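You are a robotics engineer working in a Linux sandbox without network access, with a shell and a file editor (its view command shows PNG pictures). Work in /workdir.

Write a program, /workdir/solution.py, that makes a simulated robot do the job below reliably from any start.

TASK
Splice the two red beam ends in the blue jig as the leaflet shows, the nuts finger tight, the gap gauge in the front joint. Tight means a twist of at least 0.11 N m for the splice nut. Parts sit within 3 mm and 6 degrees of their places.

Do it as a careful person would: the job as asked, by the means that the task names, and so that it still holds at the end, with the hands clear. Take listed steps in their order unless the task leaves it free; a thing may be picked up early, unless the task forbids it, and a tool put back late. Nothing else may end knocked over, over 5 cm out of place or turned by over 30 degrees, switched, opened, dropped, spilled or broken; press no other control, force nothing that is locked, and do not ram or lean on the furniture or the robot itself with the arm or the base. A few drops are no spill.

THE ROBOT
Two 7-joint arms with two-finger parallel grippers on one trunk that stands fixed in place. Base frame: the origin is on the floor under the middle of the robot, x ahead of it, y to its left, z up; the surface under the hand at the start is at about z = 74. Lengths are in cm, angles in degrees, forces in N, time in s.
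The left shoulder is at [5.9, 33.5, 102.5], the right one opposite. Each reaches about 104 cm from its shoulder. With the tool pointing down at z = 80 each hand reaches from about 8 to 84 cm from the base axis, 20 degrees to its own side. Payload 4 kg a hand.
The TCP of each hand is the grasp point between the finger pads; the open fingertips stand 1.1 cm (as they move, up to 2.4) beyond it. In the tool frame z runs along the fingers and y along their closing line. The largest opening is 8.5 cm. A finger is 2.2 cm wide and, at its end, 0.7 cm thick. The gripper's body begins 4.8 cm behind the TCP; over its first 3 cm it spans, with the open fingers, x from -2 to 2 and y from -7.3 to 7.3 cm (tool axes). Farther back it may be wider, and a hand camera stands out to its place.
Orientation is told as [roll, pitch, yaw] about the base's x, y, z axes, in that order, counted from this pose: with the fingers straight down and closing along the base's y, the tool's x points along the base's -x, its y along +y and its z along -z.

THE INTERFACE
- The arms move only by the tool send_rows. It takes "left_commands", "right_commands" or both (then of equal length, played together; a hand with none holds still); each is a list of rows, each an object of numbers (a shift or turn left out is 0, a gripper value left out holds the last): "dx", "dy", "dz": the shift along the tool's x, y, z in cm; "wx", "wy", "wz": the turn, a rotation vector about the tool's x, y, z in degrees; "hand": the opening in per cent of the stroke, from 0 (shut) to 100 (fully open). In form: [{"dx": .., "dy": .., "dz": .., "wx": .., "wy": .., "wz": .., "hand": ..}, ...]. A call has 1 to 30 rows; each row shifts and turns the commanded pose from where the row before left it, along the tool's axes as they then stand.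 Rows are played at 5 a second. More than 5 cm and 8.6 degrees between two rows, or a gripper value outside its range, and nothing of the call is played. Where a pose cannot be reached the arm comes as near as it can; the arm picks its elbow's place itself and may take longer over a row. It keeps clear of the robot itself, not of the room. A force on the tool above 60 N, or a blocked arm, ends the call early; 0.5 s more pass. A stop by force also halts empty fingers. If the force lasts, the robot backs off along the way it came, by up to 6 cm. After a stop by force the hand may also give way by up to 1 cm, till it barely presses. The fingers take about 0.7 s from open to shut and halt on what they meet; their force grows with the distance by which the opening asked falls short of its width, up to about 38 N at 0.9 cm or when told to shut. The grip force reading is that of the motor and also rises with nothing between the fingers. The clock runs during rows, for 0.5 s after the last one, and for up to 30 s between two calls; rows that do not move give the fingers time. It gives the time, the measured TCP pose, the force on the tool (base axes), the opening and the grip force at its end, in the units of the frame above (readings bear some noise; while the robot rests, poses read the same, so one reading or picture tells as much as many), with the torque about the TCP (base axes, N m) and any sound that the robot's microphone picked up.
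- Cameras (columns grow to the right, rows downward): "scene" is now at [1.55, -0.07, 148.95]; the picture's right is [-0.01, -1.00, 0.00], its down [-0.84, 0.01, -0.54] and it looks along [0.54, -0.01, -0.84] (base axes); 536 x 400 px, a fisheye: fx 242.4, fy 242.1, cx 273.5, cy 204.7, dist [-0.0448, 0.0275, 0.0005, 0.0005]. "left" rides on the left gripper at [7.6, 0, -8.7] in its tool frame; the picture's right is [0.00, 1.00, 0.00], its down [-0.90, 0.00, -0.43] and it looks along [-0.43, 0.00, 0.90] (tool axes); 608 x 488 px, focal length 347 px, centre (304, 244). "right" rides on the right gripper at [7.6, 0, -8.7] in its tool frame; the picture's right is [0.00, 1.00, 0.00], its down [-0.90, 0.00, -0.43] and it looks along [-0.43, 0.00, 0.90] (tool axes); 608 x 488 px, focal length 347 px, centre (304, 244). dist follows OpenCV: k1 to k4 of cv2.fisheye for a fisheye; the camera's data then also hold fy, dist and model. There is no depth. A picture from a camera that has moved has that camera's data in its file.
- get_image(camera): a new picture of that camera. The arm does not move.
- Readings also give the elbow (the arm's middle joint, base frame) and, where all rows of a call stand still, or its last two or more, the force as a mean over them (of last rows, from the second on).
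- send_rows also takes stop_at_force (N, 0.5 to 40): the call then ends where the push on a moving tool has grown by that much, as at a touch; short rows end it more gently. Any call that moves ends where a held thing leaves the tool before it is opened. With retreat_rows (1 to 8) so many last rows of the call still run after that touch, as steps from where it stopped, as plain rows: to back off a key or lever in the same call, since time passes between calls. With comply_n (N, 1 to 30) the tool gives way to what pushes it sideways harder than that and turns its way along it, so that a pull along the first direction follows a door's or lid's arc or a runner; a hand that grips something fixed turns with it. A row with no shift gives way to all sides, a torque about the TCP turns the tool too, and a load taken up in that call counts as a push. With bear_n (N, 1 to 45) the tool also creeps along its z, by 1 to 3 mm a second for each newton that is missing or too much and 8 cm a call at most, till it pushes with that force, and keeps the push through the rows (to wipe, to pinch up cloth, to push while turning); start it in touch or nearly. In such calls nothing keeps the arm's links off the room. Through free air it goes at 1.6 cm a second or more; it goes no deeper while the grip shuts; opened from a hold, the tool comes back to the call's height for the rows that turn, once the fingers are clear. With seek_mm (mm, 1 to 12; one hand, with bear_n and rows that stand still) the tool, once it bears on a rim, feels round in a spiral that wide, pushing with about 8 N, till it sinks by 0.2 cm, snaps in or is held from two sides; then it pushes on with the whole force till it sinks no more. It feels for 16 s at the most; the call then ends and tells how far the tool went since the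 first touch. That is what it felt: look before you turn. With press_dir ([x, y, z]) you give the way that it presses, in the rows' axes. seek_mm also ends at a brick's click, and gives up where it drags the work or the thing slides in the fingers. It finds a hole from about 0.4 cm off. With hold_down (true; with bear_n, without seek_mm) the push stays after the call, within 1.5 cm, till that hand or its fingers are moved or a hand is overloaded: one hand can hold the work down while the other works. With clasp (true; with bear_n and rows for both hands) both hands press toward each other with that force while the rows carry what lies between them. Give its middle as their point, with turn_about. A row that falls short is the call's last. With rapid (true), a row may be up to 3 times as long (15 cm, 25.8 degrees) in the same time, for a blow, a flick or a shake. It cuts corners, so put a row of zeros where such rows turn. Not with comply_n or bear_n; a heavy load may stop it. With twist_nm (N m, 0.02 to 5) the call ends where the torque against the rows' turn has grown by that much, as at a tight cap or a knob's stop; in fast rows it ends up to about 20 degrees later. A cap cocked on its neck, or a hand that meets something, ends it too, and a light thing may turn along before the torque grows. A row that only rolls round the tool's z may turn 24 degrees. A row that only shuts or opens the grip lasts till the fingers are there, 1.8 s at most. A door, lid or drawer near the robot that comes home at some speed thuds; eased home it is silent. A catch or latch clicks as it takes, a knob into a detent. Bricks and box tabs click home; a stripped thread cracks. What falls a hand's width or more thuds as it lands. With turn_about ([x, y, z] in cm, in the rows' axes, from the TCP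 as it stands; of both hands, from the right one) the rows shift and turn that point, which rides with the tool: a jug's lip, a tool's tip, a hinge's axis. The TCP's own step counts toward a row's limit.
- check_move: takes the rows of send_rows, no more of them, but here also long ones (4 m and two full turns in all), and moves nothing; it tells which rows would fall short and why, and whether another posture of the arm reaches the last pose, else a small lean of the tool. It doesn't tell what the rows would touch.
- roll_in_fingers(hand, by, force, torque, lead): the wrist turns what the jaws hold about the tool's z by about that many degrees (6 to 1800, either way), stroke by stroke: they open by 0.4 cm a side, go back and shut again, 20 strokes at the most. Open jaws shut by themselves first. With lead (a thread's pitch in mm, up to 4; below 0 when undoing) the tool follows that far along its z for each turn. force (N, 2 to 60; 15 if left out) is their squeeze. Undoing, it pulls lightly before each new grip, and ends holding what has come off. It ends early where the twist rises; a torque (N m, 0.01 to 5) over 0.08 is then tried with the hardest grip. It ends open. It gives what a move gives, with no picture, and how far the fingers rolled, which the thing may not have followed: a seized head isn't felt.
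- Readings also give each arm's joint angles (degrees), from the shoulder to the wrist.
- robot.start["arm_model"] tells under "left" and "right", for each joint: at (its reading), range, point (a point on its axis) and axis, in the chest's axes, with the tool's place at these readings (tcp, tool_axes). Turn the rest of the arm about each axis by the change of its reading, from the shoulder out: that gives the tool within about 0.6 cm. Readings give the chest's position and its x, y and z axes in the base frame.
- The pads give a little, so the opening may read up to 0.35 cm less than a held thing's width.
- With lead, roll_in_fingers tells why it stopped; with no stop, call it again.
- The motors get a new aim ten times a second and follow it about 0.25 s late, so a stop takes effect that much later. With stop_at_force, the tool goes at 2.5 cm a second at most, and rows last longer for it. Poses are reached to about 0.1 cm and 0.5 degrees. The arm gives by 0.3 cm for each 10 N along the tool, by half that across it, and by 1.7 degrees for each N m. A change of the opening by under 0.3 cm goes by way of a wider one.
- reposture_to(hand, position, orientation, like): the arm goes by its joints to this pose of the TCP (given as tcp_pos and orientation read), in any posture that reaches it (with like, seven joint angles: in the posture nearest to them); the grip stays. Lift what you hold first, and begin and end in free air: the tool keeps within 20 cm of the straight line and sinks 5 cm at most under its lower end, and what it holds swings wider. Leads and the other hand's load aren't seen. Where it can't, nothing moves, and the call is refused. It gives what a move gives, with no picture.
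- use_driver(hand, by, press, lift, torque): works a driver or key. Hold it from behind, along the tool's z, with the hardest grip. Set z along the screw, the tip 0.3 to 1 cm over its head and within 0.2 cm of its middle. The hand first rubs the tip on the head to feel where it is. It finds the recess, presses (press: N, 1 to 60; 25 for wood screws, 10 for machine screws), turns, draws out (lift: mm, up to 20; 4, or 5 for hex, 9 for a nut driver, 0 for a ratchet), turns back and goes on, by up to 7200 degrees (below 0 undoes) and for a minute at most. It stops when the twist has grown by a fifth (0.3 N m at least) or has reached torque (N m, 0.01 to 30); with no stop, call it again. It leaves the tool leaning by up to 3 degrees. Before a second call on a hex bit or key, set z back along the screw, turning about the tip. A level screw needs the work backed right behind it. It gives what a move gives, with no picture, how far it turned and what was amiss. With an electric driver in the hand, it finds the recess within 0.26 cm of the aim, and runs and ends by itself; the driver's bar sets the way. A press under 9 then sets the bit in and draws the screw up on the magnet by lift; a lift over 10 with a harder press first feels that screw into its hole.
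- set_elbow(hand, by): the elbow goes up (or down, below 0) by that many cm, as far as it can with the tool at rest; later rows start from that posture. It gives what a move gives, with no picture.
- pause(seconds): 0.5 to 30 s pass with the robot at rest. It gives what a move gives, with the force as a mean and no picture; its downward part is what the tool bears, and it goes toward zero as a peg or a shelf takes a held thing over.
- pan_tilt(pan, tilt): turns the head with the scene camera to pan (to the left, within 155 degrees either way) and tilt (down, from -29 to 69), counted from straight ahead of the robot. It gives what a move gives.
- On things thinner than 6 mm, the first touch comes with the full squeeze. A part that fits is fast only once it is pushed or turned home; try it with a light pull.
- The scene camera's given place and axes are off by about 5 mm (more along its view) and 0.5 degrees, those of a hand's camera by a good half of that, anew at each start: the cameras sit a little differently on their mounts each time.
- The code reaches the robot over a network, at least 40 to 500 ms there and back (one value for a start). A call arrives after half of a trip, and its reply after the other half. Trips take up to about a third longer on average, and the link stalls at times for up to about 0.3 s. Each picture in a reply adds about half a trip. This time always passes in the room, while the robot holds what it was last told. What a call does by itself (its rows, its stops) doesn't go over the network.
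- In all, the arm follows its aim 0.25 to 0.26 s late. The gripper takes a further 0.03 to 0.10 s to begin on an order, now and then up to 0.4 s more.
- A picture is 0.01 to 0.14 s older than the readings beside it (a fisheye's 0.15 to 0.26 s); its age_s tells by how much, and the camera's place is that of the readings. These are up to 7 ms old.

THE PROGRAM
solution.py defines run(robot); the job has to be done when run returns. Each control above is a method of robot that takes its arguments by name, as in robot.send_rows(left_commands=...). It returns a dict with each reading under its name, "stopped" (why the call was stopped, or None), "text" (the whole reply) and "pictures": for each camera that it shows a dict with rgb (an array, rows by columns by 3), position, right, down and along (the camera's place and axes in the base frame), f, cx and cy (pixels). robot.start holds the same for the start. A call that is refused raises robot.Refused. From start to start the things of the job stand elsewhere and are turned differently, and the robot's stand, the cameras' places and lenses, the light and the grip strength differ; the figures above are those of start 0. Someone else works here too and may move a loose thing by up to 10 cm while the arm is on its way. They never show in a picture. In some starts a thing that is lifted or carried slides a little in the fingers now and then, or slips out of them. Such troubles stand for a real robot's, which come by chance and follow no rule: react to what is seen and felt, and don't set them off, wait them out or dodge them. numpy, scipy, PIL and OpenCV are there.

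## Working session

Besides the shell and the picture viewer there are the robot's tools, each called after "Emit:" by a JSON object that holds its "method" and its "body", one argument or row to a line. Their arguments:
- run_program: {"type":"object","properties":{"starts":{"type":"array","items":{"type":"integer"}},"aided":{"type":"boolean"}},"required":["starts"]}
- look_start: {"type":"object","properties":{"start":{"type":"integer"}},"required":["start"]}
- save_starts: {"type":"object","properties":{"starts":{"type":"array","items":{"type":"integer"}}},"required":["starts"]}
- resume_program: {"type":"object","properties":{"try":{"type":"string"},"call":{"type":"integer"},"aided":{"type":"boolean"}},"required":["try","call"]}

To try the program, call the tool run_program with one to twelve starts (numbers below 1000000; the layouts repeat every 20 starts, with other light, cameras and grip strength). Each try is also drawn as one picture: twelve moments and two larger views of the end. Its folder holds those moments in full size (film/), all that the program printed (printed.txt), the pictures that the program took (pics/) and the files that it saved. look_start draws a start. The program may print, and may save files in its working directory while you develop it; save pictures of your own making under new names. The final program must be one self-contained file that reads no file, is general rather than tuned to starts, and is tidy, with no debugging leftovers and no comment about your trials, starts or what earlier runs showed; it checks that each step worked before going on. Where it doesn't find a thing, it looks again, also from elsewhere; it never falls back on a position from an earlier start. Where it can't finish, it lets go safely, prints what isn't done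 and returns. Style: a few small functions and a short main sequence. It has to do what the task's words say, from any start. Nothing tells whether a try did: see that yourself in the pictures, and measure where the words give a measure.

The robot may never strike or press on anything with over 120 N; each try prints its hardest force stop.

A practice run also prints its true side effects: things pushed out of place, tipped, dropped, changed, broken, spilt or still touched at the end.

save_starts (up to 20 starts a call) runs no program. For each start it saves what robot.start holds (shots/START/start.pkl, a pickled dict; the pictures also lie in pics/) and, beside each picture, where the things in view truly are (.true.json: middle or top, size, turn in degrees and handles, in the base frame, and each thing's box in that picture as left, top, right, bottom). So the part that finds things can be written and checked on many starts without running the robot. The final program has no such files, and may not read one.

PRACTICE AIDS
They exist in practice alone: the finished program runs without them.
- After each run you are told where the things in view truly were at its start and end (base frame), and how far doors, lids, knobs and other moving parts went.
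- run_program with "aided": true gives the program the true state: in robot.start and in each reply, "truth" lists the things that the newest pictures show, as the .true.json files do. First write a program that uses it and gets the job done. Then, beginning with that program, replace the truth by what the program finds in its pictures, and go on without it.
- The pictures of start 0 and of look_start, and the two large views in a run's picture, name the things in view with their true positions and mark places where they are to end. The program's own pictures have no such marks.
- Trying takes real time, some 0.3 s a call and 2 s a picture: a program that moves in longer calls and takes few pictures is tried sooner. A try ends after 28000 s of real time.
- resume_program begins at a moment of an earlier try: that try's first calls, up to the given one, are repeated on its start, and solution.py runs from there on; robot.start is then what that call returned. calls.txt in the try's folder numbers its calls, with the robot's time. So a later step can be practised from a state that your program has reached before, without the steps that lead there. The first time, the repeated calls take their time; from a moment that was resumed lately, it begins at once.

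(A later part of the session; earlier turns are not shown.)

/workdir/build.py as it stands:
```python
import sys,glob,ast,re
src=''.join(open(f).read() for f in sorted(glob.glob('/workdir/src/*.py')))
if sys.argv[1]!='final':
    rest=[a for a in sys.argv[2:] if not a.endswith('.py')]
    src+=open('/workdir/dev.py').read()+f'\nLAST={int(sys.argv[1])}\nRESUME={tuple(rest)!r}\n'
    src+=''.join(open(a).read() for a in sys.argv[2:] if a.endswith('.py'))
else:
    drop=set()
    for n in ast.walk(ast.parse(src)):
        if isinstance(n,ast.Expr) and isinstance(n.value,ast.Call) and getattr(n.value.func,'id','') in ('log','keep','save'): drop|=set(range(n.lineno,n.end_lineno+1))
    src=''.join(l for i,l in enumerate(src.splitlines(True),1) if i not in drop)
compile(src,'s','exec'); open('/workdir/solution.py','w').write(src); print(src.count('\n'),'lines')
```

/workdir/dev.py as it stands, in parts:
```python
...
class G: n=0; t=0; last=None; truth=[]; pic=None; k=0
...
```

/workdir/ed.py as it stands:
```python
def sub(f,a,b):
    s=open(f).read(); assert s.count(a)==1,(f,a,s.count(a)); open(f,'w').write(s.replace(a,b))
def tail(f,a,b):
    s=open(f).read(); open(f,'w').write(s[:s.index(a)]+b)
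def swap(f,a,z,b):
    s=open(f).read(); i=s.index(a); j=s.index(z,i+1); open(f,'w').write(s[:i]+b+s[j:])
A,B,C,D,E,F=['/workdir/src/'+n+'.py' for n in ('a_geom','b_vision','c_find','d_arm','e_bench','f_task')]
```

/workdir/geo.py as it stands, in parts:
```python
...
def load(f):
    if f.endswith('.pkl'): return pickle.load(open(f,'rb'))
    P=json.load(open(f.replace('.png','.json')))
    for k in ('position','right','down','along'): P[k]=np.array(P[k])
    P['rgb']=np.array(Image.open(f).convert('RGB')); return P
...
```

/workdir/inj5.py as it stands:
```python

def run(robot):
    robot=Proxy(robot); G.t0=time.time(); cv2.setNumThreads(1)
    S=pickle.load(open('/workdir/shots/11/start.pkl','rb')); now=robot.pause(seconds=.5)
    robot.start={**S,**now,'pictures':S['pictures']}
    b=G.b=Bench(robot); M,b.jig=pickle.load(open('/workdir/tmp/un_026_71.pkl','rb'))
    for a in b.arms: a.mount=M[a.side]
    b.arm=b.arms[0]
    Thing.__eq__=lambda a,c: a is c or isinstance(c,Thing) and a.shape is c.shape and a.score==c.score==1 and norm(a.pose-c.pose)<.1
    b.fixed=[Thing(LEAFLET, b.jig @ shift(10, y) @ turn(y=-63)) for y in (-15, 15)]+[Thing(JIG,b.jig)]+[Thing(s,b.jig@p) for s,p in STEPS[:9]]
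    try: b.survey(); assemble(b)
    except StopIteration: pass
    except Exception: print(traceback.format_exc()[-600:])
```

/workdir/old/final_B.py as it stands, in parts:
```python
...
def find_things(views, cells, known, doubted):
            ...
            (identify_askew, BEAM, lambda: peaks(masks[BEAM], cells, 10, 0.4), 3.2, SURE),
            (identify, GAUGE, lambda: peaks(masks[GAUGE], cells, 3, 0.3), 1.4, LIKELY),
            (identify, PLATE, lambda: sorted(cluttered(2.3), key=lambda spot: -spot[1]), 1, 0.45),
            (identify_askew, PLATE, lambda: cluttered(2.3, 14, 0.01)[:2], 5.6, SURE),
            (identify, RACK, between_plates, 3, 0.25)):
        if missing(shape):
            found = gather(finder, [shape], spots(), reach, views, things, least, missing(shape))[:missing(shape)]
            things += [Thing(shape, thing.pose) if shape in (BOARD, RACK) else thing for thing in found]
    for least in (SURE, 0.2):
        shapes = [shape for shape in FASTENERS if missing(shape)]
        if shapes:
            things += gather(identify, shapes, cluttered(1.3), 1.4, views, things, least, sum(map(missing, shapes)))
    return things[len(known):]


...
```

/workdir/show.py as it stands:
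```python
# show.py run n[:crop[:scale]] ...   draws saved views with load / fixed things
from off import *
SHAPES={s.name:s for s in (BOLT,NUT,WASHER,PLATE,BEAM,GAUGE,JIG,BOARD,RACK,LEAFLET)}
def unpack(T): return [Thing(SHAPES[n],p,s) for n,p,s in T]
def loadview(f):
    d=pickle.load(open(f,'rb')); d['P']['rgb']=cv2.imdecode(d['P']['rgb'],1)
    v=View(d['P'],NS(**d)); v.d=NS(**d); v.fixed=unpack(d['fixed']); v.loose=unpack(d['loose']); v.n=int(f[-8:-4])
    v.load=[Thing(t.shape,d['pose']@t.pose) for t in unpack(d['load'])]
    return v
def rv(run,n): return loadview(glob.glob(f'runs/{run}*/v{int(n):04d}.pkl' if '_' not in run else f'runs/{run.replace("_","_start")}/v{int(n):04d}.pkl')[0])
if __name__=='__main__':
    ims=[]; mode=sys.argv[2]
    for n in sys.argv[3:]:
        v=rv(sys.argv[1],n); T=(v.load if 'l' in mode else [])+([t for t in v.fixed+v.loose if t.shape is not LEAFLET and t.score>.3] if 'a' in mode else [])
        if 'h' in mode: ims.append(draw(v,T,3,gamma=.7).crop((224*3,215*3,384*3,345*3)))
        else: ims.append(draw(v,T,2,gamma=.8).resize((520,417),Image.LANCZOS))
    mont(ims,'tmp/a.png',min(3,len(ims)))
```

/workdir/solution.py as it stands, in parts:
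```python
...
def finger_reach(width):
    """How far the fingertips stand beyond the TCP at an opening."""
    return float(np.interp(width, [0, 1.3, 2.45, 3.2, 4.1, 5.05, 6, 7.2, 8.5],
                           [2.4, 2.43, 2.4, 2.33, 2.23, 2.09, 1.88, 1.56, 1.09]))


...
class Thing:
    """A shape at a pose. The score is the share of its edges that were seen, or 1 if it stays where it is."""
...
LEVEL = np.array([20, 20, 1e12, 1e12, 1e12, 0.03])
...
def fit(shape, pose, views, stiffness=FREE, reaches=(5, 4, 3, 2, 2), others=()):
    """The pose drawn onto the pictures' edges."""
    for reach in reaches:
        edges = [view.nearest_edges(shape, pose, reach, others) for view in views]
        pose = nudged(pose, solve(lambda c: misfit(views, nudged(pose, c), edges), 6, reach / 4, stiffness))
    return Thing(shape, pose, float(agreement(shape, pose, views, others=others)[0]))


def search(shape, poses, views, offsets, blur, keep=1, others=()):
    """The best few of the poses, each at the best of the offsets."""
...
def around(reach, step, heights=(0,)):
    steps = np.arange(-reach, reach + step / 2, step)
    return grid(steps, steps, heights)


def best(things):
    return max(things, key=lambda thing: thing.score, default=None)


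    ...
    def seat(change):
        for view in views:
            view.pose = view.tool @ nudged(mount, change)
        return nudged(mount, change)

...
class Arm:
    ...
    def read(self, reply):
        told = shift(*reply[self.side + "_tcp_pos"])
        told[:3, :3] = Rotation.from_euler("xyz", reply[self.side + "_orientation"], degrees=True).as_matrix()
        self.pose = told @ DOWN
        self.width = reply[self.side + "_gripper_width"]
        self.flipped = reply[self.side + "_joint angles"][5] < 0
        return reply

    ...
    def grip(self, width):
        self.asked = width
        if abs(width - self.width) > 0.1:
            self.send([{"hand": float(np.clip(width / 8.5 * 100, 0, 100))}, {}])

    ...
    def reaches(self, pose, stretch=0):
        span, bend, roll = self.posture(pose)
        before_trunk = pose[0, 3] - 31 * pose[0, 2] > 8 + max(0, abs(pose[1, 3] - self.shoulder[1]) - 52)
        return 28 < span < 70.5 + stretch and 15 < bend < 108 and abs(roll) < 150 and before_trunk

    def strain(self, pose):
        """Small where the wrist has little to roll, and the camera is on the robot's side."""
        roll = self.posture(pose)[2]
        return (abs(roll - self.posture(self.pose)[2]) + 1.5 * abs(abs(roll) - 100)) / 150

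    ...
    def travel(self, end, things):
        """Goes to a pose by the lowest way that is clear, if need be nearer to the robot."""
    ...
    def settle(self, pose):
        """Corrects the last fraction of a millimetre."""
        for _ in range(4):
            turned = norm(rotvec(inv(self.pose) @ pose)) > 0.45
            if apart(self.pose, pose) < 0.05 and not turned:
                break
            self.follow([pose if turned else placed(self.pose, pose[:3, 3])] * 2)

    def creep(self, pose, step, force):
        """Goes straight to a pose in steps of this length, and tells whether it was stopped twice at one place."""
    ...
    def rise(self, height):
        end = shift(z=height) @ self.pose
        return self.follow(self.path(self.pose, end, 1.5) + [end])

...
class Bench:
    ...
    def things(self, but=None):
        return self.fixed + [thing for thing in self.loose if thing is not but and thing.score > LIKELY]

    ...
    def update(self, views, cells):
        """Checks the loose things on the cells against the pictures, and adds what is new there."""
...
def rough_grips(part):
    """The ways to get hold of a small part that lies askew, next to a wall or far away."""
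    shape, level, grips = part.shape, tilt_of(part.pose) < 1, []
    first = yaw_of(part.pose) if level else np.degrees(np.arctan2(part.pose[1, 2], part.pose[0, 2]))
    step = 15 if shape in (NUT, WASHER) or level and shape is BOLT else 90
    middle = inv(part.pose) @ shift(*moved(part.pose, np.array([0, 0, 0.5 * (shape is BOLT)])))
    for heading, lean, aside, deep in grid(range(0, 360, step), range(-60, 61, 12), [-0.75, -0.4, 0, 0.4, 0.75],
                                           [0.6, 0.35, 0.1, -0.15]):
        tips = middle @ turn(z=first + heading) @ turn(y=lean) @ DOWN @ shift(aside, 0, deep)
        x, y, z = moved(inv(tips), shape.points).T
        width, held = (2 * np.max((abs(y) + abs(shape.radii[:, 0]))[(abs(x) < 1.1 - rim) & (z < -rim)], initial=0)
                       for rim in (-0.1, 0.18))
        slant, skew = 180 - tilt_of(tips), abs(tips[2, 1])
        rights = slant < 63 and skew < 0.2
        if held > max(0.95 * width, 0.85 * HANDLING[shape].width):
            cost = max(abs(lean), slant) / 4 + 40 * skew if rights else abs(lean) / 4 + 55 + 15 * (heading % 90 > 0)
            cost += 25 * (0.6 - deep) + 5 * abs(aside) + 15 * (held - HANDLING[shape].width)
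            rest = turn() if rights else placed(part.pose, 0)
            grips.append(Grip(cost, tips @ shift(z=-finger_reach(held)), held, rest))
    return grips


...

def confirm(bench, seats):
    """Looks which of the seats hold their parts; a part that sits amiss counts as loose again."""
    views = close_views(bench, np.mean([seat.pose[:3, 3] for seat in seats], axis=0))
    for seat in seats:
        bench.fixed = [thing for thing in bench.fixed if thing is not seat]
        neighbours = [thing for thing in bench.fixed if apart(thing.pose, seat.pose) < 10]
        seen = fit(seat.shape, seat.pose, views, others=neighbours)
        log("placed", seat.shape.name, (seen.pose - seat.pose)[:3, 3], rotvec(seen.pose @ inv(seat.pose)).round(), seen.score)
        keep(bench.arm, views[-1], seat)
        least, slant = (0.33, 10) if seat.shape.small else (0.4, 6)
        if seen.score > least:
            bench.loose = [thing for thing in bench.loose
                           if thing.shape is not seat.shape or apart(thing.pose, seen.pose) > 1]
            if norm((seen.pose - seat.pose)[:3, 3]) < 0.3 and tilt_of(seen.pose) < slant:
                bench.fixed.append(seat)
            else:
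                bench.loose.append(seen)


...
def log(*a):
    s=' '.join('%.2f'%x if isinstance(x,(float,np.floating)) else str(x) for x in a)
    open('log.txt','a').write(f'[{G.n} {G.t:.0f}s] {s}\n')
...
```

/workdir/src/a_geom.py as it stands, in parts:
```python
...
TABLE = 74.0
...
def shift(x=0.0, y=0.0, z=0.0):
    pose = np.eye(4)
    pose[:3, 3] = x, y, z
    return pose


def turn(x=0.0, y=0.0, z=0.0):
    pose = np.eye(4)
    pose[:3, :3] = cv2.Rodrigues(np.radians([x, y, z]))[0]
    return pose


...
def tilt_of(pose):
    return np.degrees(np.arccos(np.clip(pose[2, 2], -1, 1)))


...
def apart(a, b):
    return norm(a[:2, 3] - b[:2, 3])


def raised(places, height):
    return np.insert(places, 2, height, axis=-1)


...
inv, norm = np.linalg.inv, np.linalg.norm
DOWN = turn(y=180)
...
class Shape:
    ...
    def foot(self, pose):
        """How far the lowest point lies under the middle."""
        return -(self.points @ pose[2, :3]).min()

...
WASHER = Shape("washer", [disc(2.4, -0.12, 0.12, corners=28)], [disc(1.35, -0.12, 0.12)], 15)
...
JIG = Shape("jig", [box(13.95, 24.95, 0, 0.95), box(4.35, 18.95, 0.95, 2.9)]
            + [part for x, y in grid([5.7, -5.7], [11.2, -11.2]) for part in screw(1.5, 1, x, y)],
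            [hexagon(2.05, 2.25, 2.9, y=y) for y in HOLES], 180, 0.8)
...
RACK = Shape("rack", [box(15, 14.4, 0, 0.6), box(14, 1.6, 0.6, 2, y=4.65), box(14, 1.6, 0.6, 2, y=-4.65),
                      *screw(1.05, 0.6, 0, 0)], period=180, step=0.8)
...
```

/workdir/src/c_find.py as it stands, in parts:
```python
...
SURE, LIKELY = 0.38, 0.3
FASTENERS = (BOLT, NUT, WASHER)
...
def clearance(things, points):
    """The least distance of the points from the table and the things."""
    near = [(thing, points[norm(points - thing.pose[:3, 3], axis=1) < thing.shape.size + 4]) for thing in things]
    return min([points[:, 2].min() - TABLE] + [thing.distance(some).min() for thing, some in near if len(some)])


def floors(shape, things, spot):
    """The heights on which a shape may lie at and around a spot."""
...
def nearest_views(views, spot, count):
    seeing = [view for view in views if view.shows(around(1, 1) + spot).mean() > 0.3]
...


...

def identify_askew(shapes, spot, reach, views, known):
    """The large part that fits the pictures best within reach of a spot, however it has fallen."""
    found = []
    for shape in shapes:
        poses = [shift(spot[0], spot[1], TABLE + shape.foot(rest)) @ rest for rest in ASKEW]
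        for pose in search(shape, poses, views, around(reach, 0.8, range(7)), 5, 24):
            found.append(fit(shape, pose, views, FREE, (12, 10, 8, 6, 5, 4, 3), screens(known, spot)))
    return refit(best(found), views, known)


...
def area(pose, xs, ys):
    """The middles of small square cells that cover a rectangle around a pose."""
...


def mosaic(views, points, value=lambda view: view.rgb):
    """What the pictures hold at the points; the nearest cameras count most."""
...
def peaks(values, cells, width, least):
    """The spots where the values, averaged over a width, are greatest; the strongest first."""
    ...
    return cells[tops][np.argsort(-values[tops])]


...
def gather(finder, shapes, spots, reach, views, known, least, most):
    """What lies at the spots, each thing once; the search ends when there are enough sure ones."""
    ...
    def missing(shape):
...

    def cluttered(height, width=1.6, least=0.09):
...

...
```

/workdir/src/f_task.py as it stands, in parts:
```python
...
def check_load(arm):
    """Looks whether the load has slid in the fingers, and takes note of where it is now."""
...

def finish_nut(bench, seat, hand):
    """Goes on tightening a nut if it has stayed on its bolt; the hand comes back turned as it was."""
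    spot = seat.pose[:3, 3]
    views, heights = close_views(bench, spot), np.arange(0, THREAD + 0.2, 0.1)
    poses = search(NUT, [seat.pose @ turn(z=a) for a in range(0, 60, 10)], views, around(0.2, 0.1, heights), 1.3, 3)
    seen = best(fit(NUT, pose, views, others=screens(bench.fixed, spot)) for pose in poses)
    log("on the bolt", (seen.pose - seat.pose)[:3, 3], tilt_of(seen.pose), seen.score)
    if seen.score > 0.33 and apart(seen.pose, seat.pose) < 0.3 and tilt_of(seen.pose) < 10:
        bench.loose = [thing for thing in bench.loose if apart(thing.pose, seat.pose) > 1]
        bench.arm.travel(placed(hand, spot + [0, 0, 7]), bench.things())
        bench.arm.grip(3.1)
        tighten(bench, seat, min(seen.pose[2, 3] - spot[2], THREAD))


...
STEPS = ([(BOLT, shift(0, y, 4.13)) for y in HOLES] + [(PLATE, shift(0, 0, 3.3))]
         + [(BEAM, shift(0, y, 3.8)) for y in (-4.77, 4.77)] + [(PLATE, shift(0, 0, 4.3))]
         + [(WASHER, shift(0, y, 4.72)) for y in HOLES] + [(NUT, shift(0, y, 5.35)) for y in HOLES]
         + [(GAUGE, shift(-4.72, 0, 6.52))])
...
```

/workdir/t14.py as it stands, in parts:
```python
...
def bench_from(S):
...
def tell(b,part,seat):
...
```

```bash
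cd /workdir; cut -c1-220 runs/027*/log.txt
```

```text
[51 1175s] SURVEY () jig100 bolt100 bolt100 bolt100 bolt100 cove100 beam100 beam100 cove100 wash100 leaf100 boar100 gap 58 wash68 wash66 nut53 nut51 nut50 nut45
[51 1175s] jig [59.85  9.94] -0.11
[51 1175s] === STATE 9 cpu 14 wall 80
[60 1200s] FOUND washer [ 48.69 -20.99  75.72] -3.71 0.00 0.69 fit ('left', -31, 0, 0, 2.4, 3.7)
[65 1214s] last look [ 0.12 -0.03] 0.55
[70 1224s] pinch False 2.39 [-0.05  0.03 -0.44] 0.26
[70 1224s] gripped 2.39 [-0.8, -0.1, -0.3]
[74 1232s]    truth-believed [-0.01 -0.02 -0.04] yaw -3.46 tilt 1
[74 1232s] in hand 2.39 kept [-0.05  0.01  0.  ] 0.59 slid [-0.05  0.01  0.  ] [0. 0. 0.] 0.59
[78 1241s] touch [0.1  0.01 0.94] [0.6, -0.5, 0.3]
[80 1246s] touch [ 0.08 -0.    0.45] [0.5, 0.7, 0.7]
[90 1258s] placed washer [0.15 0.01 0.11] [-3. 11.  5.] 0.27
[90 1258s]    truth-believed [0.04 0.01 0.98] yaw 1.11 tilt 38
[90 1258s] TROUBLE the washer does not sit right [59.88 12.43 87.75]
[106 1283s] placed washer [-0.02 -0.08 -0.1 ] [ 4. -9.  1.] 0.12
[106 1283s]    truth-believed [0.04 0.01 0.98] yaw 1.11 tilt 38
[106 1283s] === STATE 9 cpu 19 wall 219
[117 1303s] FOUND washer [ 48.75 -11.05  75.72] -61.02 0.00 0.60 fit ('left', -30, 0, 0, 2.4, 3.7)
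[122 1316s] last look [0.07 0.03] 0.56
[127 1327s] pinch False 2.39 [-0.09  0.   -0.53] 0.28
[127 1327s] gripped 2.39 [-0.6, -0.2, 0.6]
[131 1334s]    truth-believed [ 0.   -0.02  0.06] yaw 0.10 tilt 0
[131 1334s] in hand 2.39 kept [-0.02  0.01  0.  ] 0.54 slid [-0.02  0.01  0.  ] [ 0. -0. -0.] 0.53
[138 1347s] touch [0.12 0.08 0.5 ] [0.0, -0.4, 0.2]
[140 1352s] touch [0.13 0.07 0.5 ] [-0.2, 0.0, 0.7]
[150 1364s] placed washer [0.08 0.03 0.39] [-0. -2. -3.] 0.51
[150 1364s]    truth-believed [0.04 0.01 0.28] yaw 0.11 tilt 0
[150 1364s]    truth-believed [ 0.14  0.11 -0.02] yaw 0.11 tilt 0
[150 1364s] TROUBLE the washer does not sit right [59.74 12.39 87.76]
[166 1389s] placed washer [0.09 0.01 0.43] [ 1. -3.  0.] 0.46
[166 1389s]    truth-believed [0.04 0.01 0.28] yaw 0.11 tilt 0
[166 1389s]    truth-believed [ 0.14  0.11 -0.02] yaw 0.11 tilt 0
[166 1389s] === STATE 9 cpu 24 wall 444
[225 1466s] SURVEY (55, 16) gap 60 nut52 nut58 nut50 nut40 wash50 wash44 wash42 wash41 wash41 wash37 wash37 wash37 wash32 wash32 wash31 wash31 wash30
[243 1511s] FOUND washer [62.38 -0.69 76.01] 28.33 89.40 0.31 MOVE ('right', 41, 12, 101, 2.3, 3.6)
[246 1547s] last look [-0.09 -0.01] 0.12
[246 1547s] TROUBLE the washer is no longer there [62.93 -2.91 83.2 ]
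[262 1572s] placed washer [0.08 0.01 0.48] [ 3. -0.  5.] 0.43
[262 1572s]    truth-believed [0.04 0.01 0.28] yaw 0.11 tilt 0
[262 1572s]    truth-believed [ 0.14  0.11 -0.02] yaw 0.11 tilt 0
[262 1572s] === STATE 9 cpu 111 wall 701
[273 1593s] FOUND washer [60.   12.51 78.72] 4.01 0.00 0.45 fit ('left', -26, 0, 0, 2.4, 3.7)
[276 1600s] last look [0.02 0.08] 0.51
[282 1612s] pinch True 2.38 [ 0.12 -0.02 -0.05] 0.51
[288 1622s] pinch True 2.37 [ 0.04 -0.05 -0.04] 0.52
[294 1632s] pinch True 2.40 [ 0.05  0.01 -0.02] 0.54
[300 1642s] pinch True 2.34 [ 0.03 -0.03 -0.05] 0.51
[306 1651s] pinch True 2.40 [ 0.05  0.03 -0.  ] 0.55
[306 1651s] gripped 2.40 [-0.5, 0.5, 0.7]
[310 1656s]    truth-believed [-0.08 -0.15  0.27] yaw -2.05 tilt 0
[310 1656s]    truth-believed [-0.08 -0.15  0.07] yaw 6.95 tilt 0
[310 1656s] in hand 2.40 kept [-0.02 -0.   -0.  ] 0.28 slid [-0.18 -0.01 -0.  ] [ 0. -0.  0.] 0.36
[315 1666s] touch [ 0.02 -0.03  0.82] [0.4, 0.1, 0.6]
[316 1670s] touch [ 0.   -0.08  0.  ] [0.9, -0.5, 6.0]
[326 1683s] placed washer [ 0.1   0.14 -0.44] [ 4. 13. -1.] 0.02
[326 1683s]    truth-believed [-0.66 -1.19  0.68] yaw 4.11 tilt 39
[326 1683s]    truth-believed [ 0.04 -0.09  0.98] yaw -3.89 tilt 49
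[326 1683s] TROUBLE the washer does not sit right [60.06 12.34 87.77]
[342 1710s] placed washer [0.13 0.08 0.04] [  3. -16.   1.] 0.06
[342 1710s]    truth-believed [-0.66 -1.19  0.68] yaw 4.11 tilt 39
[342 1710s]    truth-believed [ 0.04 -0.09  0.98] yaw -3.89 tilt 49
[342 1710s] === STATE 9 cpu 118 wall 1223
[360 1740s] FOUND washer [49.91 33.09 75.35] 1.72 76.87 0.39 MOVE ('left', 51, 0, 77, 2.4, 3.1)
[363 1775s] last look [-0.19 -0.01] 0.03
[363 1775s] TROUBLE the washer is no longer there [49.52 33.72 82.22]
[373 1790s] === STATE 9 cpu 166 wall 1349
[382 1812s] FOUND washer [54.07 40.66 74.97] 2.06 74.27 0.44 MOVE ('left', -16, 36, 38, 2.4, 3.7)
[385 1847s] last look [0.02 0.15] -0.03
[385 1847s] TROUBLE the washer is no longer there [53.81 44.92 80.94]
[395 1863s] === STATE 9 cpu 207 wall 1458
[404 1882s] FOUND washer [51.71 40.41 75.23] 10.85 65.05 0.39 MOVE ('left', -22, 36, 29, 2.4, 3.7)
[407 1918s] last look [ 0.07 -0.46] 0.01
[407 1918s] TROUBLE the washer is no longer there [51.66 36.31 81.05]
[417 1933s] === STATE 9 cpu 247 wall 1568
[426 1955s] FOUND washer [42.99 40.4  75.27] 15.05 70.14 0.38 MOVE ('left', 17, 0, 70, 2.4, 3.7)
[429 1983s] last look [-0.23  0.  ] 0.14
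[429 1983s] TROUBLE the washer is no longer there [43.01 40.34 82.07]
[439 2001s] === STATE 9 cpu 277 wall 1660
[448 2020s] FOUND washer [49.23 40.34 75.18] 12.77 87.72 0.41 MOVE ('left', 17, 0, 88, 2.4, 3.7)
[451 2053s] last look [-0.02 -0.07] 0.38
[454 2060s] TROUBLE the fingers met something above the washer [49.22 40.27 78.28]
[466 2080s] === STATE 9 cpu 315 wall 1765
[475 2100s] FOUND washer [44.23 40.61 74.9 ] -1.14 73.12 0.42 MOVE ('left', 20, 0, 73, 2.4, 3.7)
[478 2133s] last look [-0.26 -0.07] 0.23
[481 2139s] TROUBLE the fingers met something above the washer [44.43 40.51 78.25]
[493 2159s] === STATE 9 cpu 351 wall 1871
[543 2226s] SURVEY (-30, 16) gap 63 nut51 nut54 nut56 wash41 nut51 wash43 wash37 wash32 wash30 wash29
[554 2270s] FOUND washer [54.33 31.21 75.31] 11.76 85.94 0.36 MOVE ('left', -14, 24, 62, 2.4, 3.7)
[557 2306s] last look [-0.09 -0.05] 0.00
[557 2306s] TROUBLE the washer is no longer there [53.64 34.43 81.6 ]
[567 2320s] === STATE 9 cpu 422 wall 2068
[576 2341s] FOUND washer [64.21 28.04 75.28] 0.57 89.59 0.39 MOVE ('left', 16, 0, 90, 2.4, 3.7)
[579 2375s] last look [0.01 0.03] 0.57
[584 2385s] pinch False 1.98 [ 0.04 -0.   -0.43] 0.78
[584 2385s] gripped 1.98 [0.5, 0.4, 0.2]
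[584 2385s] TROUBLE the fingers missed the washer [64.26 28.07 76.65]
[596 2404s] === STATE 9 cpu 456 wall 2165
[605 2421s] FOUND washer [43.74 33.   75.12] -2.08 76.50 0.43 MOVE ('left', -15, 24, 52, 2.4, 3.7)
[608 2457s] last look [-0.15 -0.3 ] -0.00
[608 2457s] TROUBLE the washer is no longer there [43.76 29.69 81.34]
[618 2472s] === STATE 9 cpu 507 wall 2276
[627 2491s] FOUND washer [53.98 31.48 75.38] -1.06 77.42 0.42 MOVE ('left', -19, 48, 29, 2.4, 3.7)
[630 2527s] last look [0.01 0.06] 0.02
[630 2527s] TROUBLE the washer is no longer there [53.91 36.7  80.19]
[640 2542s] === STATE 9 cpu 550 wall 2377
[649 2564s] FOUND washer [52.79 40.72 75.24] 0.00 68.88 0.36 MOVE ('left', 74, 36, 40, 2.2, 3.5)
[652 2601s] last look [-0.49  0.39] 0.02
[652 2601s] TROUBLE the washer is no longer there [50.34 36.25 80.92]
[662 2615s] === STATE 9 cpu 594 wall 2486
[671 2637s] FOUND washer [45.99 41.02 75.45] 166.22 70.70 0.41 MOVE ('left', -9, 48, 23, 2.4, 3.7)
[674 2672s] last look [-0.1   0.22] 0.04
[674 2672s] TROUBLE the washer is no longer there [46.09 46.1  80.55]
[684 2688s] === STATE 9 cpu 631 wall 2583
[693 2708s] FOUND washer [52.5  42.47 75.32] 157.62 79.34 0.43 MOVE ('left', 19, 0, 79, 2.4, 3.7)
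[696 2742s] last look [ 0.03 -0.03] 0.18
[696 2742s] TROUBLE the washer is no longer there [52.6  42.89 82.15]
[706 2757s] === STATE 9 cpu 678 wall 2689
[715 2777s] FOUND washer [45.42 42.49 75.43] 154.04 80.13 0.47 MOVE ('left', 26, 0, 80, 2.4, 3.7)
[718 2812s] last look [-0.14 -0.07] 0.14
[718 2812s] TROUBLE the washer is no longer there [45.47 42.48 82.22]
[728 2827s] === STATE 9 cpu 727 wall 2795
[796 2937s] SURVEY (-115, 16) gap 60 nut50 nut52 nut50 wash45 wash39 wash47 nut44 wash40 wash43 wash40 wash39 wash39 wash38 wash34 wash33 wash26 wash25
[807 2979s] FOUND washer [51.81 40.67 75.43] 102.53 89.90 0.38 MOVE ('left', 16, 0, 90, 2.4, 3.7)
[810 3012s] last look [-0.02  0.21] 0.30
[815 3023s] pinch False 2.19 [ 0.1   0.49 -0.24] 0.53
[815 3023s] gripped 2.19 [0.0, 6.4, 4.1]
[816 3024s] TROUBLE the washer slipped out of the fingers [51.82 41.5  77.18]
[828 3044s] === STATE 9 cpu 808 wall 3102
[837 3068s] FOUND washer [45.89 40.59 75.45] -0.09 72.97 0.38 MOVE ('left', 18, 0, 73, 2.4, 3.7)
[840 3101s] last look [-0.21 -0.  ] 0.20
[843 3108s] TROUBLE the fingers met something above the washer [46.11 40.34 78.26]
[855 3127s] === STATE 9 cpu 855 wall 3205
[873 3174s] FOUND washer [42.47 40.59 75.03] 165.53 76.73 0.39 MOVE ('left', 37, 0, 77, 2.4, 3.7)
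[876 3208s] last look [-0.    0.01] 0.07
[876 3208s] TROUBLE the washer is no longer there [41.99 40.13 81.77]
[886 3224s] === STATE 9 cpu 899 wall 3315
[906 3267s] FOUND washer [ 48.77 -21.71  76.68] 0.85 79.03 0.44 MOVE ('right', -20, 24, 55, 2.4, 3.7)
[909 3303s] last look [-0.06  0.13] 0.09
[909 3303s] TROUBLE the washer is no longer there [ 48.79 -25.2   82.63]
[919 3317s] === STATE 9 cpu 950 wall 3443
[928 3335s] FOUND washer [ 49.02 -22.08  76.15] 0.04 72.39 0.39 MOVE ('right', -9, 48, 24, 2.4, 3.7)
[931 3371s] last look [0.09 0.66] 0.10
[931 3371s] TROUBLE the washer is no longer there [ 49.03 -17.16  81.56]
[941 3387s] === STATE 9 cpu 1003 wall 3551
[950 3404s] FOUND washer [ 49.08 -26.86  75.9 ] 0.37 75.41 0.37 MOVE ('right', -15, 36, 39, 2.4, 3.7)
[953 3440s] last look [ 0.19 -0.03] 0.10
[953 3440s] TROUBLE the washer is no longer there [ 49.02 -31.16  81.88]
[963 3455s] === STATE 9 cpu 1049 wall 3638
[972 3472s] FOUND washer [ 48.98 -27.1   76.2 ] -1.12 71.10 0.41 MOVE ('left', -9, 60, 11, 2.4, 3.7)
[977 3513s] last look [0.05 0.25] 0.01
[977 3513s] TROUBLE the washer is no longer there [ 48.58 -21.24  80.08]
[989 3535s] === STATE 9 cpu 1108 wall 3755
[998 3558s] FOUND washer [ 48.73 -16.87  76.16] -2.24 82.69 0.41 MOVE ('right', -14, 36, 47, 2.4, 3.7)
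[1001 3595s] last look [0.09 0.09] 0.16
[1001 3595s] TROUBLE the washer is no longer there [ 48.84 -21.17  82.  ]
[1011 3610s] === STATE 9 cpu 1175 wall 3889
```

```bash
cd /workdir && cp old/final_B.py solution.py; grep -c "washer does not\|washer does not go" runs/0{1[5-9],2[0-6]}*/printed.txt | grep -v ":0"; python - <<'E'
import glob,re,collections
n=0
for f in sorted(glob.glob('/workdir/runs/01[1-9]*/log.txt')+glob.glob('/workdir/runs/02[0-2]*/log.txt')):
    for b in open(f).read().split('FOUND ')[1:]:
        if b.startswith('washer') and 'touch' in b:
            n+=1
            T=[t.split() for t in re.findall(r'touch \[([^\]]*)\]',b)]
            t=re.search(r'TROUBLE ([^\[]*)',b)
            p=re.findall(r'placed washer \[[^\]]*\] \[[^\]]*\] (\S+)',b); tr=re.findall(r'truth-believed (\[[^\]]*\]) yaw \S+ tilt (\S+)',b)
            if t or float(T[0][2])>0.62: print(f[14:-8],[x[2] for x in T],T[0][:2],t and t[1],p,tr[-1:])
print(n)
E
```

```text
runs/019_start31/printed.txt:1
011_start0 ['1.23', '0.'] ['0.04', '0.03'] None [] [('[-0.07 -0.09 -0.03]', '0')]
011_start0 ['1.29', '0.27'] ['0.04', '0.09'] None [] [('[-0.17 -0.09 -0.03]', '0')]
011_start17 ['1.3', '0.26'] ['-0.07', '-0.02'] None [] [('[-0.04  0.14 -0.03]', '0')]
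011_start17 ['1.2', '0.23'] ['0.03', '-0.03'] None [] [('[ 0.06  0.14 -0.03]', '0')]
011_start17 ['0.98', '1.01', '-0.4'] ['0.03', '0.03'] None [] [('[-0.04  0.14 -0.03]', '0')]
011_start2 ['1.57', '1.63', '0.67'] ['-0.07', '0.08'] None [] [('[ 0.01 -0.12 -0.03]', '0')]
011_start2 ['0.96', '0.96', '-0.03'] ['-0.01', '-0.01'] None [] [('[ 0.01 -0.22 -0.03]', '0')]
011_start4 ['1.06', '1.01', '0.01'] ['0.04', '-0.06'] None [] [('[ 0.02 -0.07 -0.03]', '0')]
019_start26 ['1.29', '0.35', '0.35'] ['0.05', '0.08'] None ['0.46'] [('[ 0.1   0.05 -0.02]', '0')]
019_start31 ['0.31', '0.31'] ['0.02', '0.01'] the washer does not sit right  ['0.42', '0.42'] [('[ 0.09  0.06 -0.02]', '0')]
114
```

```bash
cd /workdir && export OMP_NUM_THREADS=1 OPENBLAS_NUM_THREADS=1; cp old/src_before_bear/a_geom.py old/src_before_bear/c_find.py src/; python - <<'E'
from ed import *
sub(C,'''def identify_askew(''','''def identify_on_edge(shapes, spot, reach, views, known):
    """The flat part that has rolled to within reach of a spot, and stands there on its rim in the open."""
    found = []
    for shape in shapes:
        poses = [shift(spot[0], spot[1], shape.foot(turn(x=90))) @ turn(z=a) @ turn(x=90) for a in range(0, 180, 10)]
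        for pose in search(shape, poses, views, around(reach, 0.2, floors(shape, known, spot)), 1.3, 3):
            found.append(fit(shape, pose, views, LEVEL))
    return best(thing for thing in found if clearance(known, around(1, 0.5) + thing.pose[:3, 3]) > 0.9)


def identify_askew(''')
sub(C,'''    for least in (SURE, 0.2):
        shapes = [shape for shape in FASTENERS if missing(shape)]
        if shapes:
            things += gather(identify, shapes, cluttered(1.3), 1.4, views, things, least, sum(map(missing, shapes)))
''','''    for finder, kinds, least in ((identify, FASTENERS, SURE),
                                 (identify_on_edge, [WASHER] if doubted is WASHER else [], LIKELY),
                                 (identify, FASTENERS, 0.2)):
        shapes = [shape for shape in kinds if missing(shape)]
        if shapes:
            things += gather(finder, shapes, cluttered(1.3), 1.4, views, things, least, sum(map(missing, shapes)))
''')
sub(F,'''        width, held = (2 * np.max((abs(y) + abs(shape.radii[:, 0]))[(abs(x) < 1.1 - rim) & (z < -rim)], initial=0)
                       for rim in (-0.1, 0.18))
        slant, skew = 180 - tilt_of(tips), abs(tips[2, 1])
''','''        slant, skew = 180 - tilt_of(tips), abs(tips[2, 1])
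        across = 2 * (abs(y) + abs(shape.radii[:, 0]) * norm(tips[:2, 1]))
        width, held = (np.max(across[(abs(x) < 1.1 - rim) & (z < -rim)], initial=0) for rim in (-0.1, 0.18))
''')
sub(F,'''def confirm(bench, seats):''','''def finish_washer(bench, seat):
    """Strokes down both sides of a bolt, twice and crosswise, in case a washer hangs cocked on its tip."""
    arm = bench.arm
    for heading in sorted(range(0, 360, 90), key=lambda angle: arm.strain(seat.pose @ turn(z=angle) @ DOWN))[:2]:
        tool = seat.pose @ shift(z=finger_reach(1.6) + 0.3) @ turn(z=heading) @ DOWN
        if arm.reaches(shift(z=4) @ tool):
            arm.travel(shift(z=4) @ tool, bench.things())
            arm.grip(1.6)
            arm.settle(shift(z=2.5) @ tool)
            arm.creep(tool, 0.12, 4)
            log("tamp", heading, (arm.pose - tool)[:3, 3])
            arm.rise(4)


def confirm(bench, seats):''')
E
python build.py final; awk 'length>120' solution.py; cp solution.py tmp/cand.py; cp old/final_B.py solution.py; head -12 off.py
cat > t37.py <<'E'
from t14 import *
R='runs/027_start71'; S=pickle.load(open(R+'/state0166.pkl','rb'))
fs=sorted(glob.glob(R+'/v*.pkl')); rack=int(sys.argv[1])
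for a,c,spot in ((166,225,None),(493,543,None),(728,796,None),(567,576,(64.2,28)),(439,448,(49,40)),(796,807,(52,40.7)),(225,243,(62.4,-.7)),(989,998,(48.7,-17))):
    b=bench_from(S); b.loose=[t for t in b.loose if t.score>SURE]; b.surveys=1; b.wanted=Thing(WASHER,b.jig); t0=time.time()
    if rack: b.fixed.append(Thing(RACK,shift(48.4,36.9,74)))
    V=[loadview(f) for f in fs if a<int(f[-8:-4])<=c]
    if spot: b.update(V[-3:],area(shift(*spot),(-11,12),(-12,12)))
    else: b.update(V,area(b.jig,(-22,28),(-55,55)))
    print(rack,a,' | '.join(f'{t.shape.name[:4]}{t.score*100:.0f} '+' '.join('%.1f'%x for x in t.pose[:3,3])+f' t{tilt_of(t.pose):.0f}' for t in b.loose if t.shape is WASHER and t.score>.3),'%.0fs'%(time.time()-t0),flush=True)
E
```

```text
1339 lines
import glob,pickle,time,sys
for f in sorted(f[4:-3] for f in glob.glob('src/*.py')):
    try: exec(open(f'src/{f}.py').read())
    except FileNotFoundError: pass
from mont import *
from types import SimpleNamespace as NS
np.set_printoptions(suppress=True,precision=2,linewidth=200)
def data(s,verbose=False):
    d=pickle.load(open(glob.glob(f'runs/00[67]_start{s}/data.pkl')[0],'rb')); M={}
    for side in ('left','right'):
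        V=[View(P,NS(bias=np.eye(4),mount=np.eye(4),pose=P['tool'],width=8.5)) for P in d['D'] if P['side']==side and (P['tag']=='cal' or P['tag']=='survey' and norm(P['tool'][:2,3]-d['J'][:2])<24)]
        t=time.time();M[side],jig=fit_mount(V,shift(*d['J']))
```

```bash
cd /workdir && export OMP_NUM_THREADS=1 OPENBLAS_NUM_THREADS=1; python - <<'E'
from ed import *
sub(F,'''    for heading in sorted(range(0, 360, 90), key=lambda angle: arm.strain(seat.pose @ turn(z=angle) @ DOWN))[:2]:
        tool = seat.pose @ shift(z=finger_reach(1.6) + 0.3) @ turn(z=heading) @ DOWN
''','''    for headings in ((0, 180), (90, 270)):
        tool = min((seat.pose @ shift(z=finger_reach(1.6) + 0.3) @ turn(z=a) @ DOWN for a in headings), key=arm.strain)
''')
sub(F,'log("tamp", heading,','log("tamp", headings,')
sub(F,'''        finish_nut(bench, seat, hand)
''','''        finish_nut(bench, seat, hand)
    if seat.shape is WASHER and apart(hand, seat.pose) < 6:
        finish_washer(bench, seat)
''')
E
(timeout 500 python t37.py 0 > tmp/r0.txt 2>&1 &) ; timeout 500 python t37.py 1 > tmp/r1.txt 2>&1; sleep 10; cat tmp/r0.txt tmp/r1.txt; grep -h "SURVEY ()" runs/0{15,19,24,25}*/log.txt | grep -c rack;  grep -h "SURVEY ()" runs/0{15,19,24,25}*/log.txt | wc -l
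```

```text
0 166 wash31 54.5 40.7 75.2 t90 11s
0 493 wash48 56.1 32.1 75.2 t90 | wash35 51.2 -15.9 76.8 t90 16s
0 728 wash35 64.2 28.0 75.2 t90 | wash31 41.1 41.1 75.2 t90 25s
0 567 wash46 59.9 12.4 79.1 t3 | wash37 64.2 28.0 75.2 t90 | wash34 54.3 31.1 75.2 t90 2s
0 439 wash46 59.9 12.4 79.1 t3 | wash37 50.9 40.4 75.2 t90 | wash34 46.5 40.2 75.2 t90 | wash34 54.2 40.3 75.2 t90 | wash33 43.0 40.7 75.2 t90 | wash32 42.8 32.9 75.2 t90 | wash30 45.7 33.1 75.2 t90 4s
0 796 wash46 59.9 12.4 79.1 t3 | wash39 54.1 40.7 75.2 t90 | wash39 43.0 40.7 75.2 t90 | wash38 50.0 40.8 75.2 t90 | wash36 43.3 33.0 75.2 t90 | wash30 45.6 33.0 75.2 t90 3s
0 225 wash46 59.9 12.4 79.1 t3 2s
1 166  11s
1 493 wash35 51.2 -15.9 76.8 t90 14s
1 728 wash39 44.9 44.4 75.8 t90 | wash35 64.2 28.0 75.2 t90 18s
1 567 wash46 59.9 12.4 79.1 t3 | wash37 64.2 28.0 75.2 t90 2s
1 439 wash46 59.9 12.4 79.1 t3 2s
1 796 wash46 59.9 12.4 79.1 t3 2s
1 225 wash46 59.9 12.4 79.1 t3 2s
1 989 wash46 59.9 12.4 79.1 t3 3s
36
36
```

```bash
cd /workdir && export OMP_NUM_THREADS=1 OPENBLAS_NUM_THREADS=1; python - <<'E'
from ed import *
sub(C,'''(identify_on_edge, [WASHER] if doubted is WASHER else [], LIKELY)''','''(identify_on_edge, [WASHER] if doubted is WASHER else [], 0.24)''')
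E
(timeout 500 python t37.py 1 > tmp/r1.txt 2>&1 &); cat > t38.py <<'E'
from t14 import *
R='runs/027_start71'; S=pickle.load(open(R+'/state0166.pkl','rb')); fs=sorted(glob.glob(R+'/v*.pkl'))
b=bench_from(S); b.loose=[t for t in b.loose if t.score>SURE]; b.fixed.append(Thing(RACK,shift(48.4,36.9,74))); spot=np.array([64.2,28,75.5])
for a,c in ((166,225),(493,543),(728,796),(567,576)):
    V=[loadview(f) for f in fs if a<int(f[-8:-4])<=c]
    part=identify_on_edge([WASHER],spot,1.4,nearest_views(V,spot,3),b.things()); print(part.score,part.pose[:3,2:].T)
    cells=area(shift(*spot),(-4,4),(-4,4)); m=mosaic(V, raised(cells, TABLE + 1.3), clutter)[..., 0]; print(m.max(),peaks(m,cells,1.6,.09),peaks(m,cells,1.6,.03))
b.loose.append(part)
for k in range(3):
    s,f,plan=tell(b,part,Thing(WASHER,b.jig@STEPS[11][1])); print(s); b.gripped.append(part.pose@plan.grip.pose)
E
timeout 400 python t38.py; cat tmp/r1.txt
```

```text
0.2789250780302318 [[ 0.91 -0.42 -0.  ]
 [64.19 28.1  75.19]]
0.21067924896263474 [[63.8 27.2]] [[63.8 27.2]]
0.3718993432023604 [[ 0.91 -0.42 -0.  ]
 [64.19 28.07 75.19]]
0.24769253221700588 [[64.2 27.2]
 [64.6 28.8]] [[64.2 27.2]
 [64.6 28.8]]
0.38745231711159844 [[ 0.91 -0.41  0.  ]
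 [64.22 28.02 75.19]]
0.19263384975796974 [[63.8 27.2]] [[63.8 27.2]]
0.3654071090856999 [[ 0.91 -0.41  0.  ]
 [64.23 28.04 75.19]]
0.2336271585606299 [[64.6 28.8]
 [63.8 26.8]] [[64.6 28.8]
 [63.8 26.8]
 [62.2 24.4]
 [64.2 24.4]]
washer [64.23 28.04 75.19] tilt 90 MOVE left cost 17 lean 0 slant 90 yaw 156 w 2.4/3.7 at [-0.  -0.   1.8] rest 90 7s
washer [64.23 28.04 75.19] tilt 90 MOVE left cost 28 lean 0 slant 90 yaw -54 w 2.2/3.5 at [0.   0.   1.81] rest 90 8s
washer [64.23 28.04 75.19] tilt 90 MOVE left cost 29 lean 0 slant 90 yaw -174 w 2.2/3.5 at [ 0.   -0.    1.81] rest 90 8s
1 166  12s
```

```bash
cd /workdir && export OMP_NUM_THREADS=1 OPENBLAS_NUM_THREADS=1; python - <<'E'
from ed import *
sub(C,'''shape.foot(turn(x=90))) @ turn(z=a) @ turn(x=90) for''','''shape.foot(turn(x=90))) @ turn(z=a) @ turn(x=-90) for''')
E
sed -i 's/if t.shape is WASHER and t.score>.3)/if t.shape is WASHER or norm(t.pose[:2,3]-[64.2,28])<2.5)/' t37.py; (timeout 400 python t38.py | tail -3 > tmp/r0.txt &) ; timeout 500 python t37.py 1; cat tmp/r0.txt
```

```text
1 166 wash29 51.2 -23.1 76.8 t90 | wash28 64.2 28.1 75.2 t90 | wash27 48.8 -16.0 75.7 t0 | wash24 48.8 -21.1 75.7 t0 | wash23 48.8 -11.1 75.7 t0 | wash22 63.2 0.6 76.4 t28 | wash21 44.7 43.9 74.9 t36 20s
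1 493 wash35 51.2 -15.9 76.8 t90 | wash28 64.4 28.0 75.2 t90 | wash27 51.2 -12.2 76.8 t90 | wash25 52.7 35.6 75.8 t90 | wash29 54.4 -31.0 74.1 t0 | wash24 48.8 -16.0 75.7 t0 | wash23 48.8 -21.2 75.7 t0 | wash22 48.8 -11.2 75.7 t0 23s
1 728 wash39 44.9 44.4 75.8 t90 | wash35 64.2 28.0 75.2 t90 | wash27 48.7 -21.8 76.8 t90 | wash25 50.1 -21.1 76.8 t90 | wash23 48.7 -11.1 75.7 t0 21s
1 567 wash46 59.9 12.4 79.1 t3 | wash37 64.2 28.0 75.2 t90 | wash26 56.6 19.4 76.0 t26 2s
1 439 wash46 59.9 12.4 79.1 t3 3s
1 796 wash46 59.9 12.4 79.1 t3 2s
1 225 wash46 59.9 12.4 79.1 t3 | wash22 63.0 -1.7 75.1 t0 2s
1 989 wash46 59.9 12.4 79.1 t3 | wash25 48.4 -15.9 75.7 t0 | wash23 48.7 -20.8 75.7 t0 | wash22 48.8 -11.2 75.6 t38 | wash20 48.8 -25.8 75.7 t0 3s
washer [64.23 28.04 75.19] tilt 90 MOVE left cost -10 lean 36 slant 54 yaw -24 w 2.4/3.7 at [-0.4 -0.   2.3] rest 0 14s
washer [64.23 28.04 75.19] tilt 90 MOVE left cost 15 lean 36 slant 54 yaw -24 w 2.4/3.7 at [-0.4 -0.   2.3] rest 0 15s
washer [64.23 28.04 75.19] tilt 90 MOVE left cost 17 lean 0 slant 90 yaw 156 w 2.4/3.7 at [-0.   0.   1.8] rest 90 10s
```

```bash
cd /workdir && python - <<'E'
s=open('inj5.py').read()
s=s.replace("+[Thing(JIG,b.jig)]","+[Thing(JIG,b.jig),Thing(RACK,shift(48.4,36.9,74))]")
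s+='''
_insert,_save=insert,save
def save(b):
    _save(b)
    if time.time()-G.t0>1000: raise StopIteration
def insert(b,arm,goal):
    G.k+=1
    if G.k>2: return _insert(b,arm,goal)
    arm.travel(shift(z=4)@goal@inv(arm.load.pose),b.things()); check_load(arm)
    home=shift(.12,.1)@goal@inv(arm.load.pose)@shift(x=.25*(-1)**G.k)
    arm.creep(shift(z=1.8)@home,.4,5); arm.settle(shift(z=1.8)@home); arm.creep(shift(z=.9)@home,.12,6); log('cocked',(arm.pose-home)[:3,3])
'''
open('inj5.py','w').write(s)
E
python build.py 12 inj5.py
```

```text
1446 lines
```

Emit:
{"method": "resume_program", "body": {
  "try": "026_start71",
  "call": 608,
  "aided": true
}}

```text
start 71: the program ran to its end; ended at 1803 s after 376 calls; force stops 0; side effects: none; picture: runs/028_start71/film.png
truly, at the start (base frame, cm): splice bolt middle [71.2, 18.2, 75.9], turned 131.0 degrees; splice washer middle [48.7, -11.0, 75.7], turned -90.0 degrees; splice bolt middle [44.9, 13.8, 75.9], turned -79.0 degrees; splice washer middle [58.4, -21.4, 74.9], turned -90.0 degrees; splice bolt middle [41.5, 1.7, 75.9], turned 57.0 degrees; splice washer middle [48.7, -21.0, 75.7], turned -90.0 degrees; splice bolt middle [40.9, -18.4, 75.9], turned 144.0 degrees; splice washer middle [61.1, -17.0, 74.9], turned -86.0 degrees; cover plate middle [44.0, 37.0, 76.3], turned -90.0 degrees; beam end middle [75.8, 44.3, 76.7], turned -115.0 degrees; cover plate middle [53.0, 37.0, 76.3], turned -90.0 degrees; beam end middle [66.0, 30.1, 76.7], turned -116.0 degrees; gap gauge middle [49.1, 5.2, 75.4], turned -22.0 degrees; splice nut middle [59.9, -12.8, 75.3], turned -97.0 degrees; splice nut middle [55.1, -14.6, 75.3], turned -65.0 degrees; splice nut middle [53.5,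 -20.3, 75.3], turned -34.0 degrees
truly, at the end (base frame, cm): splice washer middle [59.9, 7.6, 78.7], turned -34.0 degrees; splice bolt middle [60.0, 7.6, 78.1], turned -89.0 degrees; splice washer middle [59.9, 17.0, 78.7], turned -127.0 degrees; splice bolt middle [60.0, 17.1, 78.1], turned 88.0 degrees; splice washer middle [60.0, 12.4, 78.7], turned -25.0 degrees; splice bolt middle [60.0, 12.5, 78.1], turned 149.0 degrees; splice washer middle [43.9, 1.1, 74.1], turned -87.0 degrees; cover plate middle [60.0, 10.0, 77.3], turned -90.0 degrees; beam end middle [60.0, 5.2, 77.8], turned 90.0 degrees; cover plate middle [60.0, 10.0, 78.3], turned -90.0 degrees; beam end middle [60.0, 14.8, 77.8], turned -90.0 degrees; gap gauge middle [49.1, 5.2, 75.4], turned -22.0 degrees; leaflet middle [86.0, 1.9, 87.3], turned -96.0 degrees
Mishap: the washer does not sit right.
```

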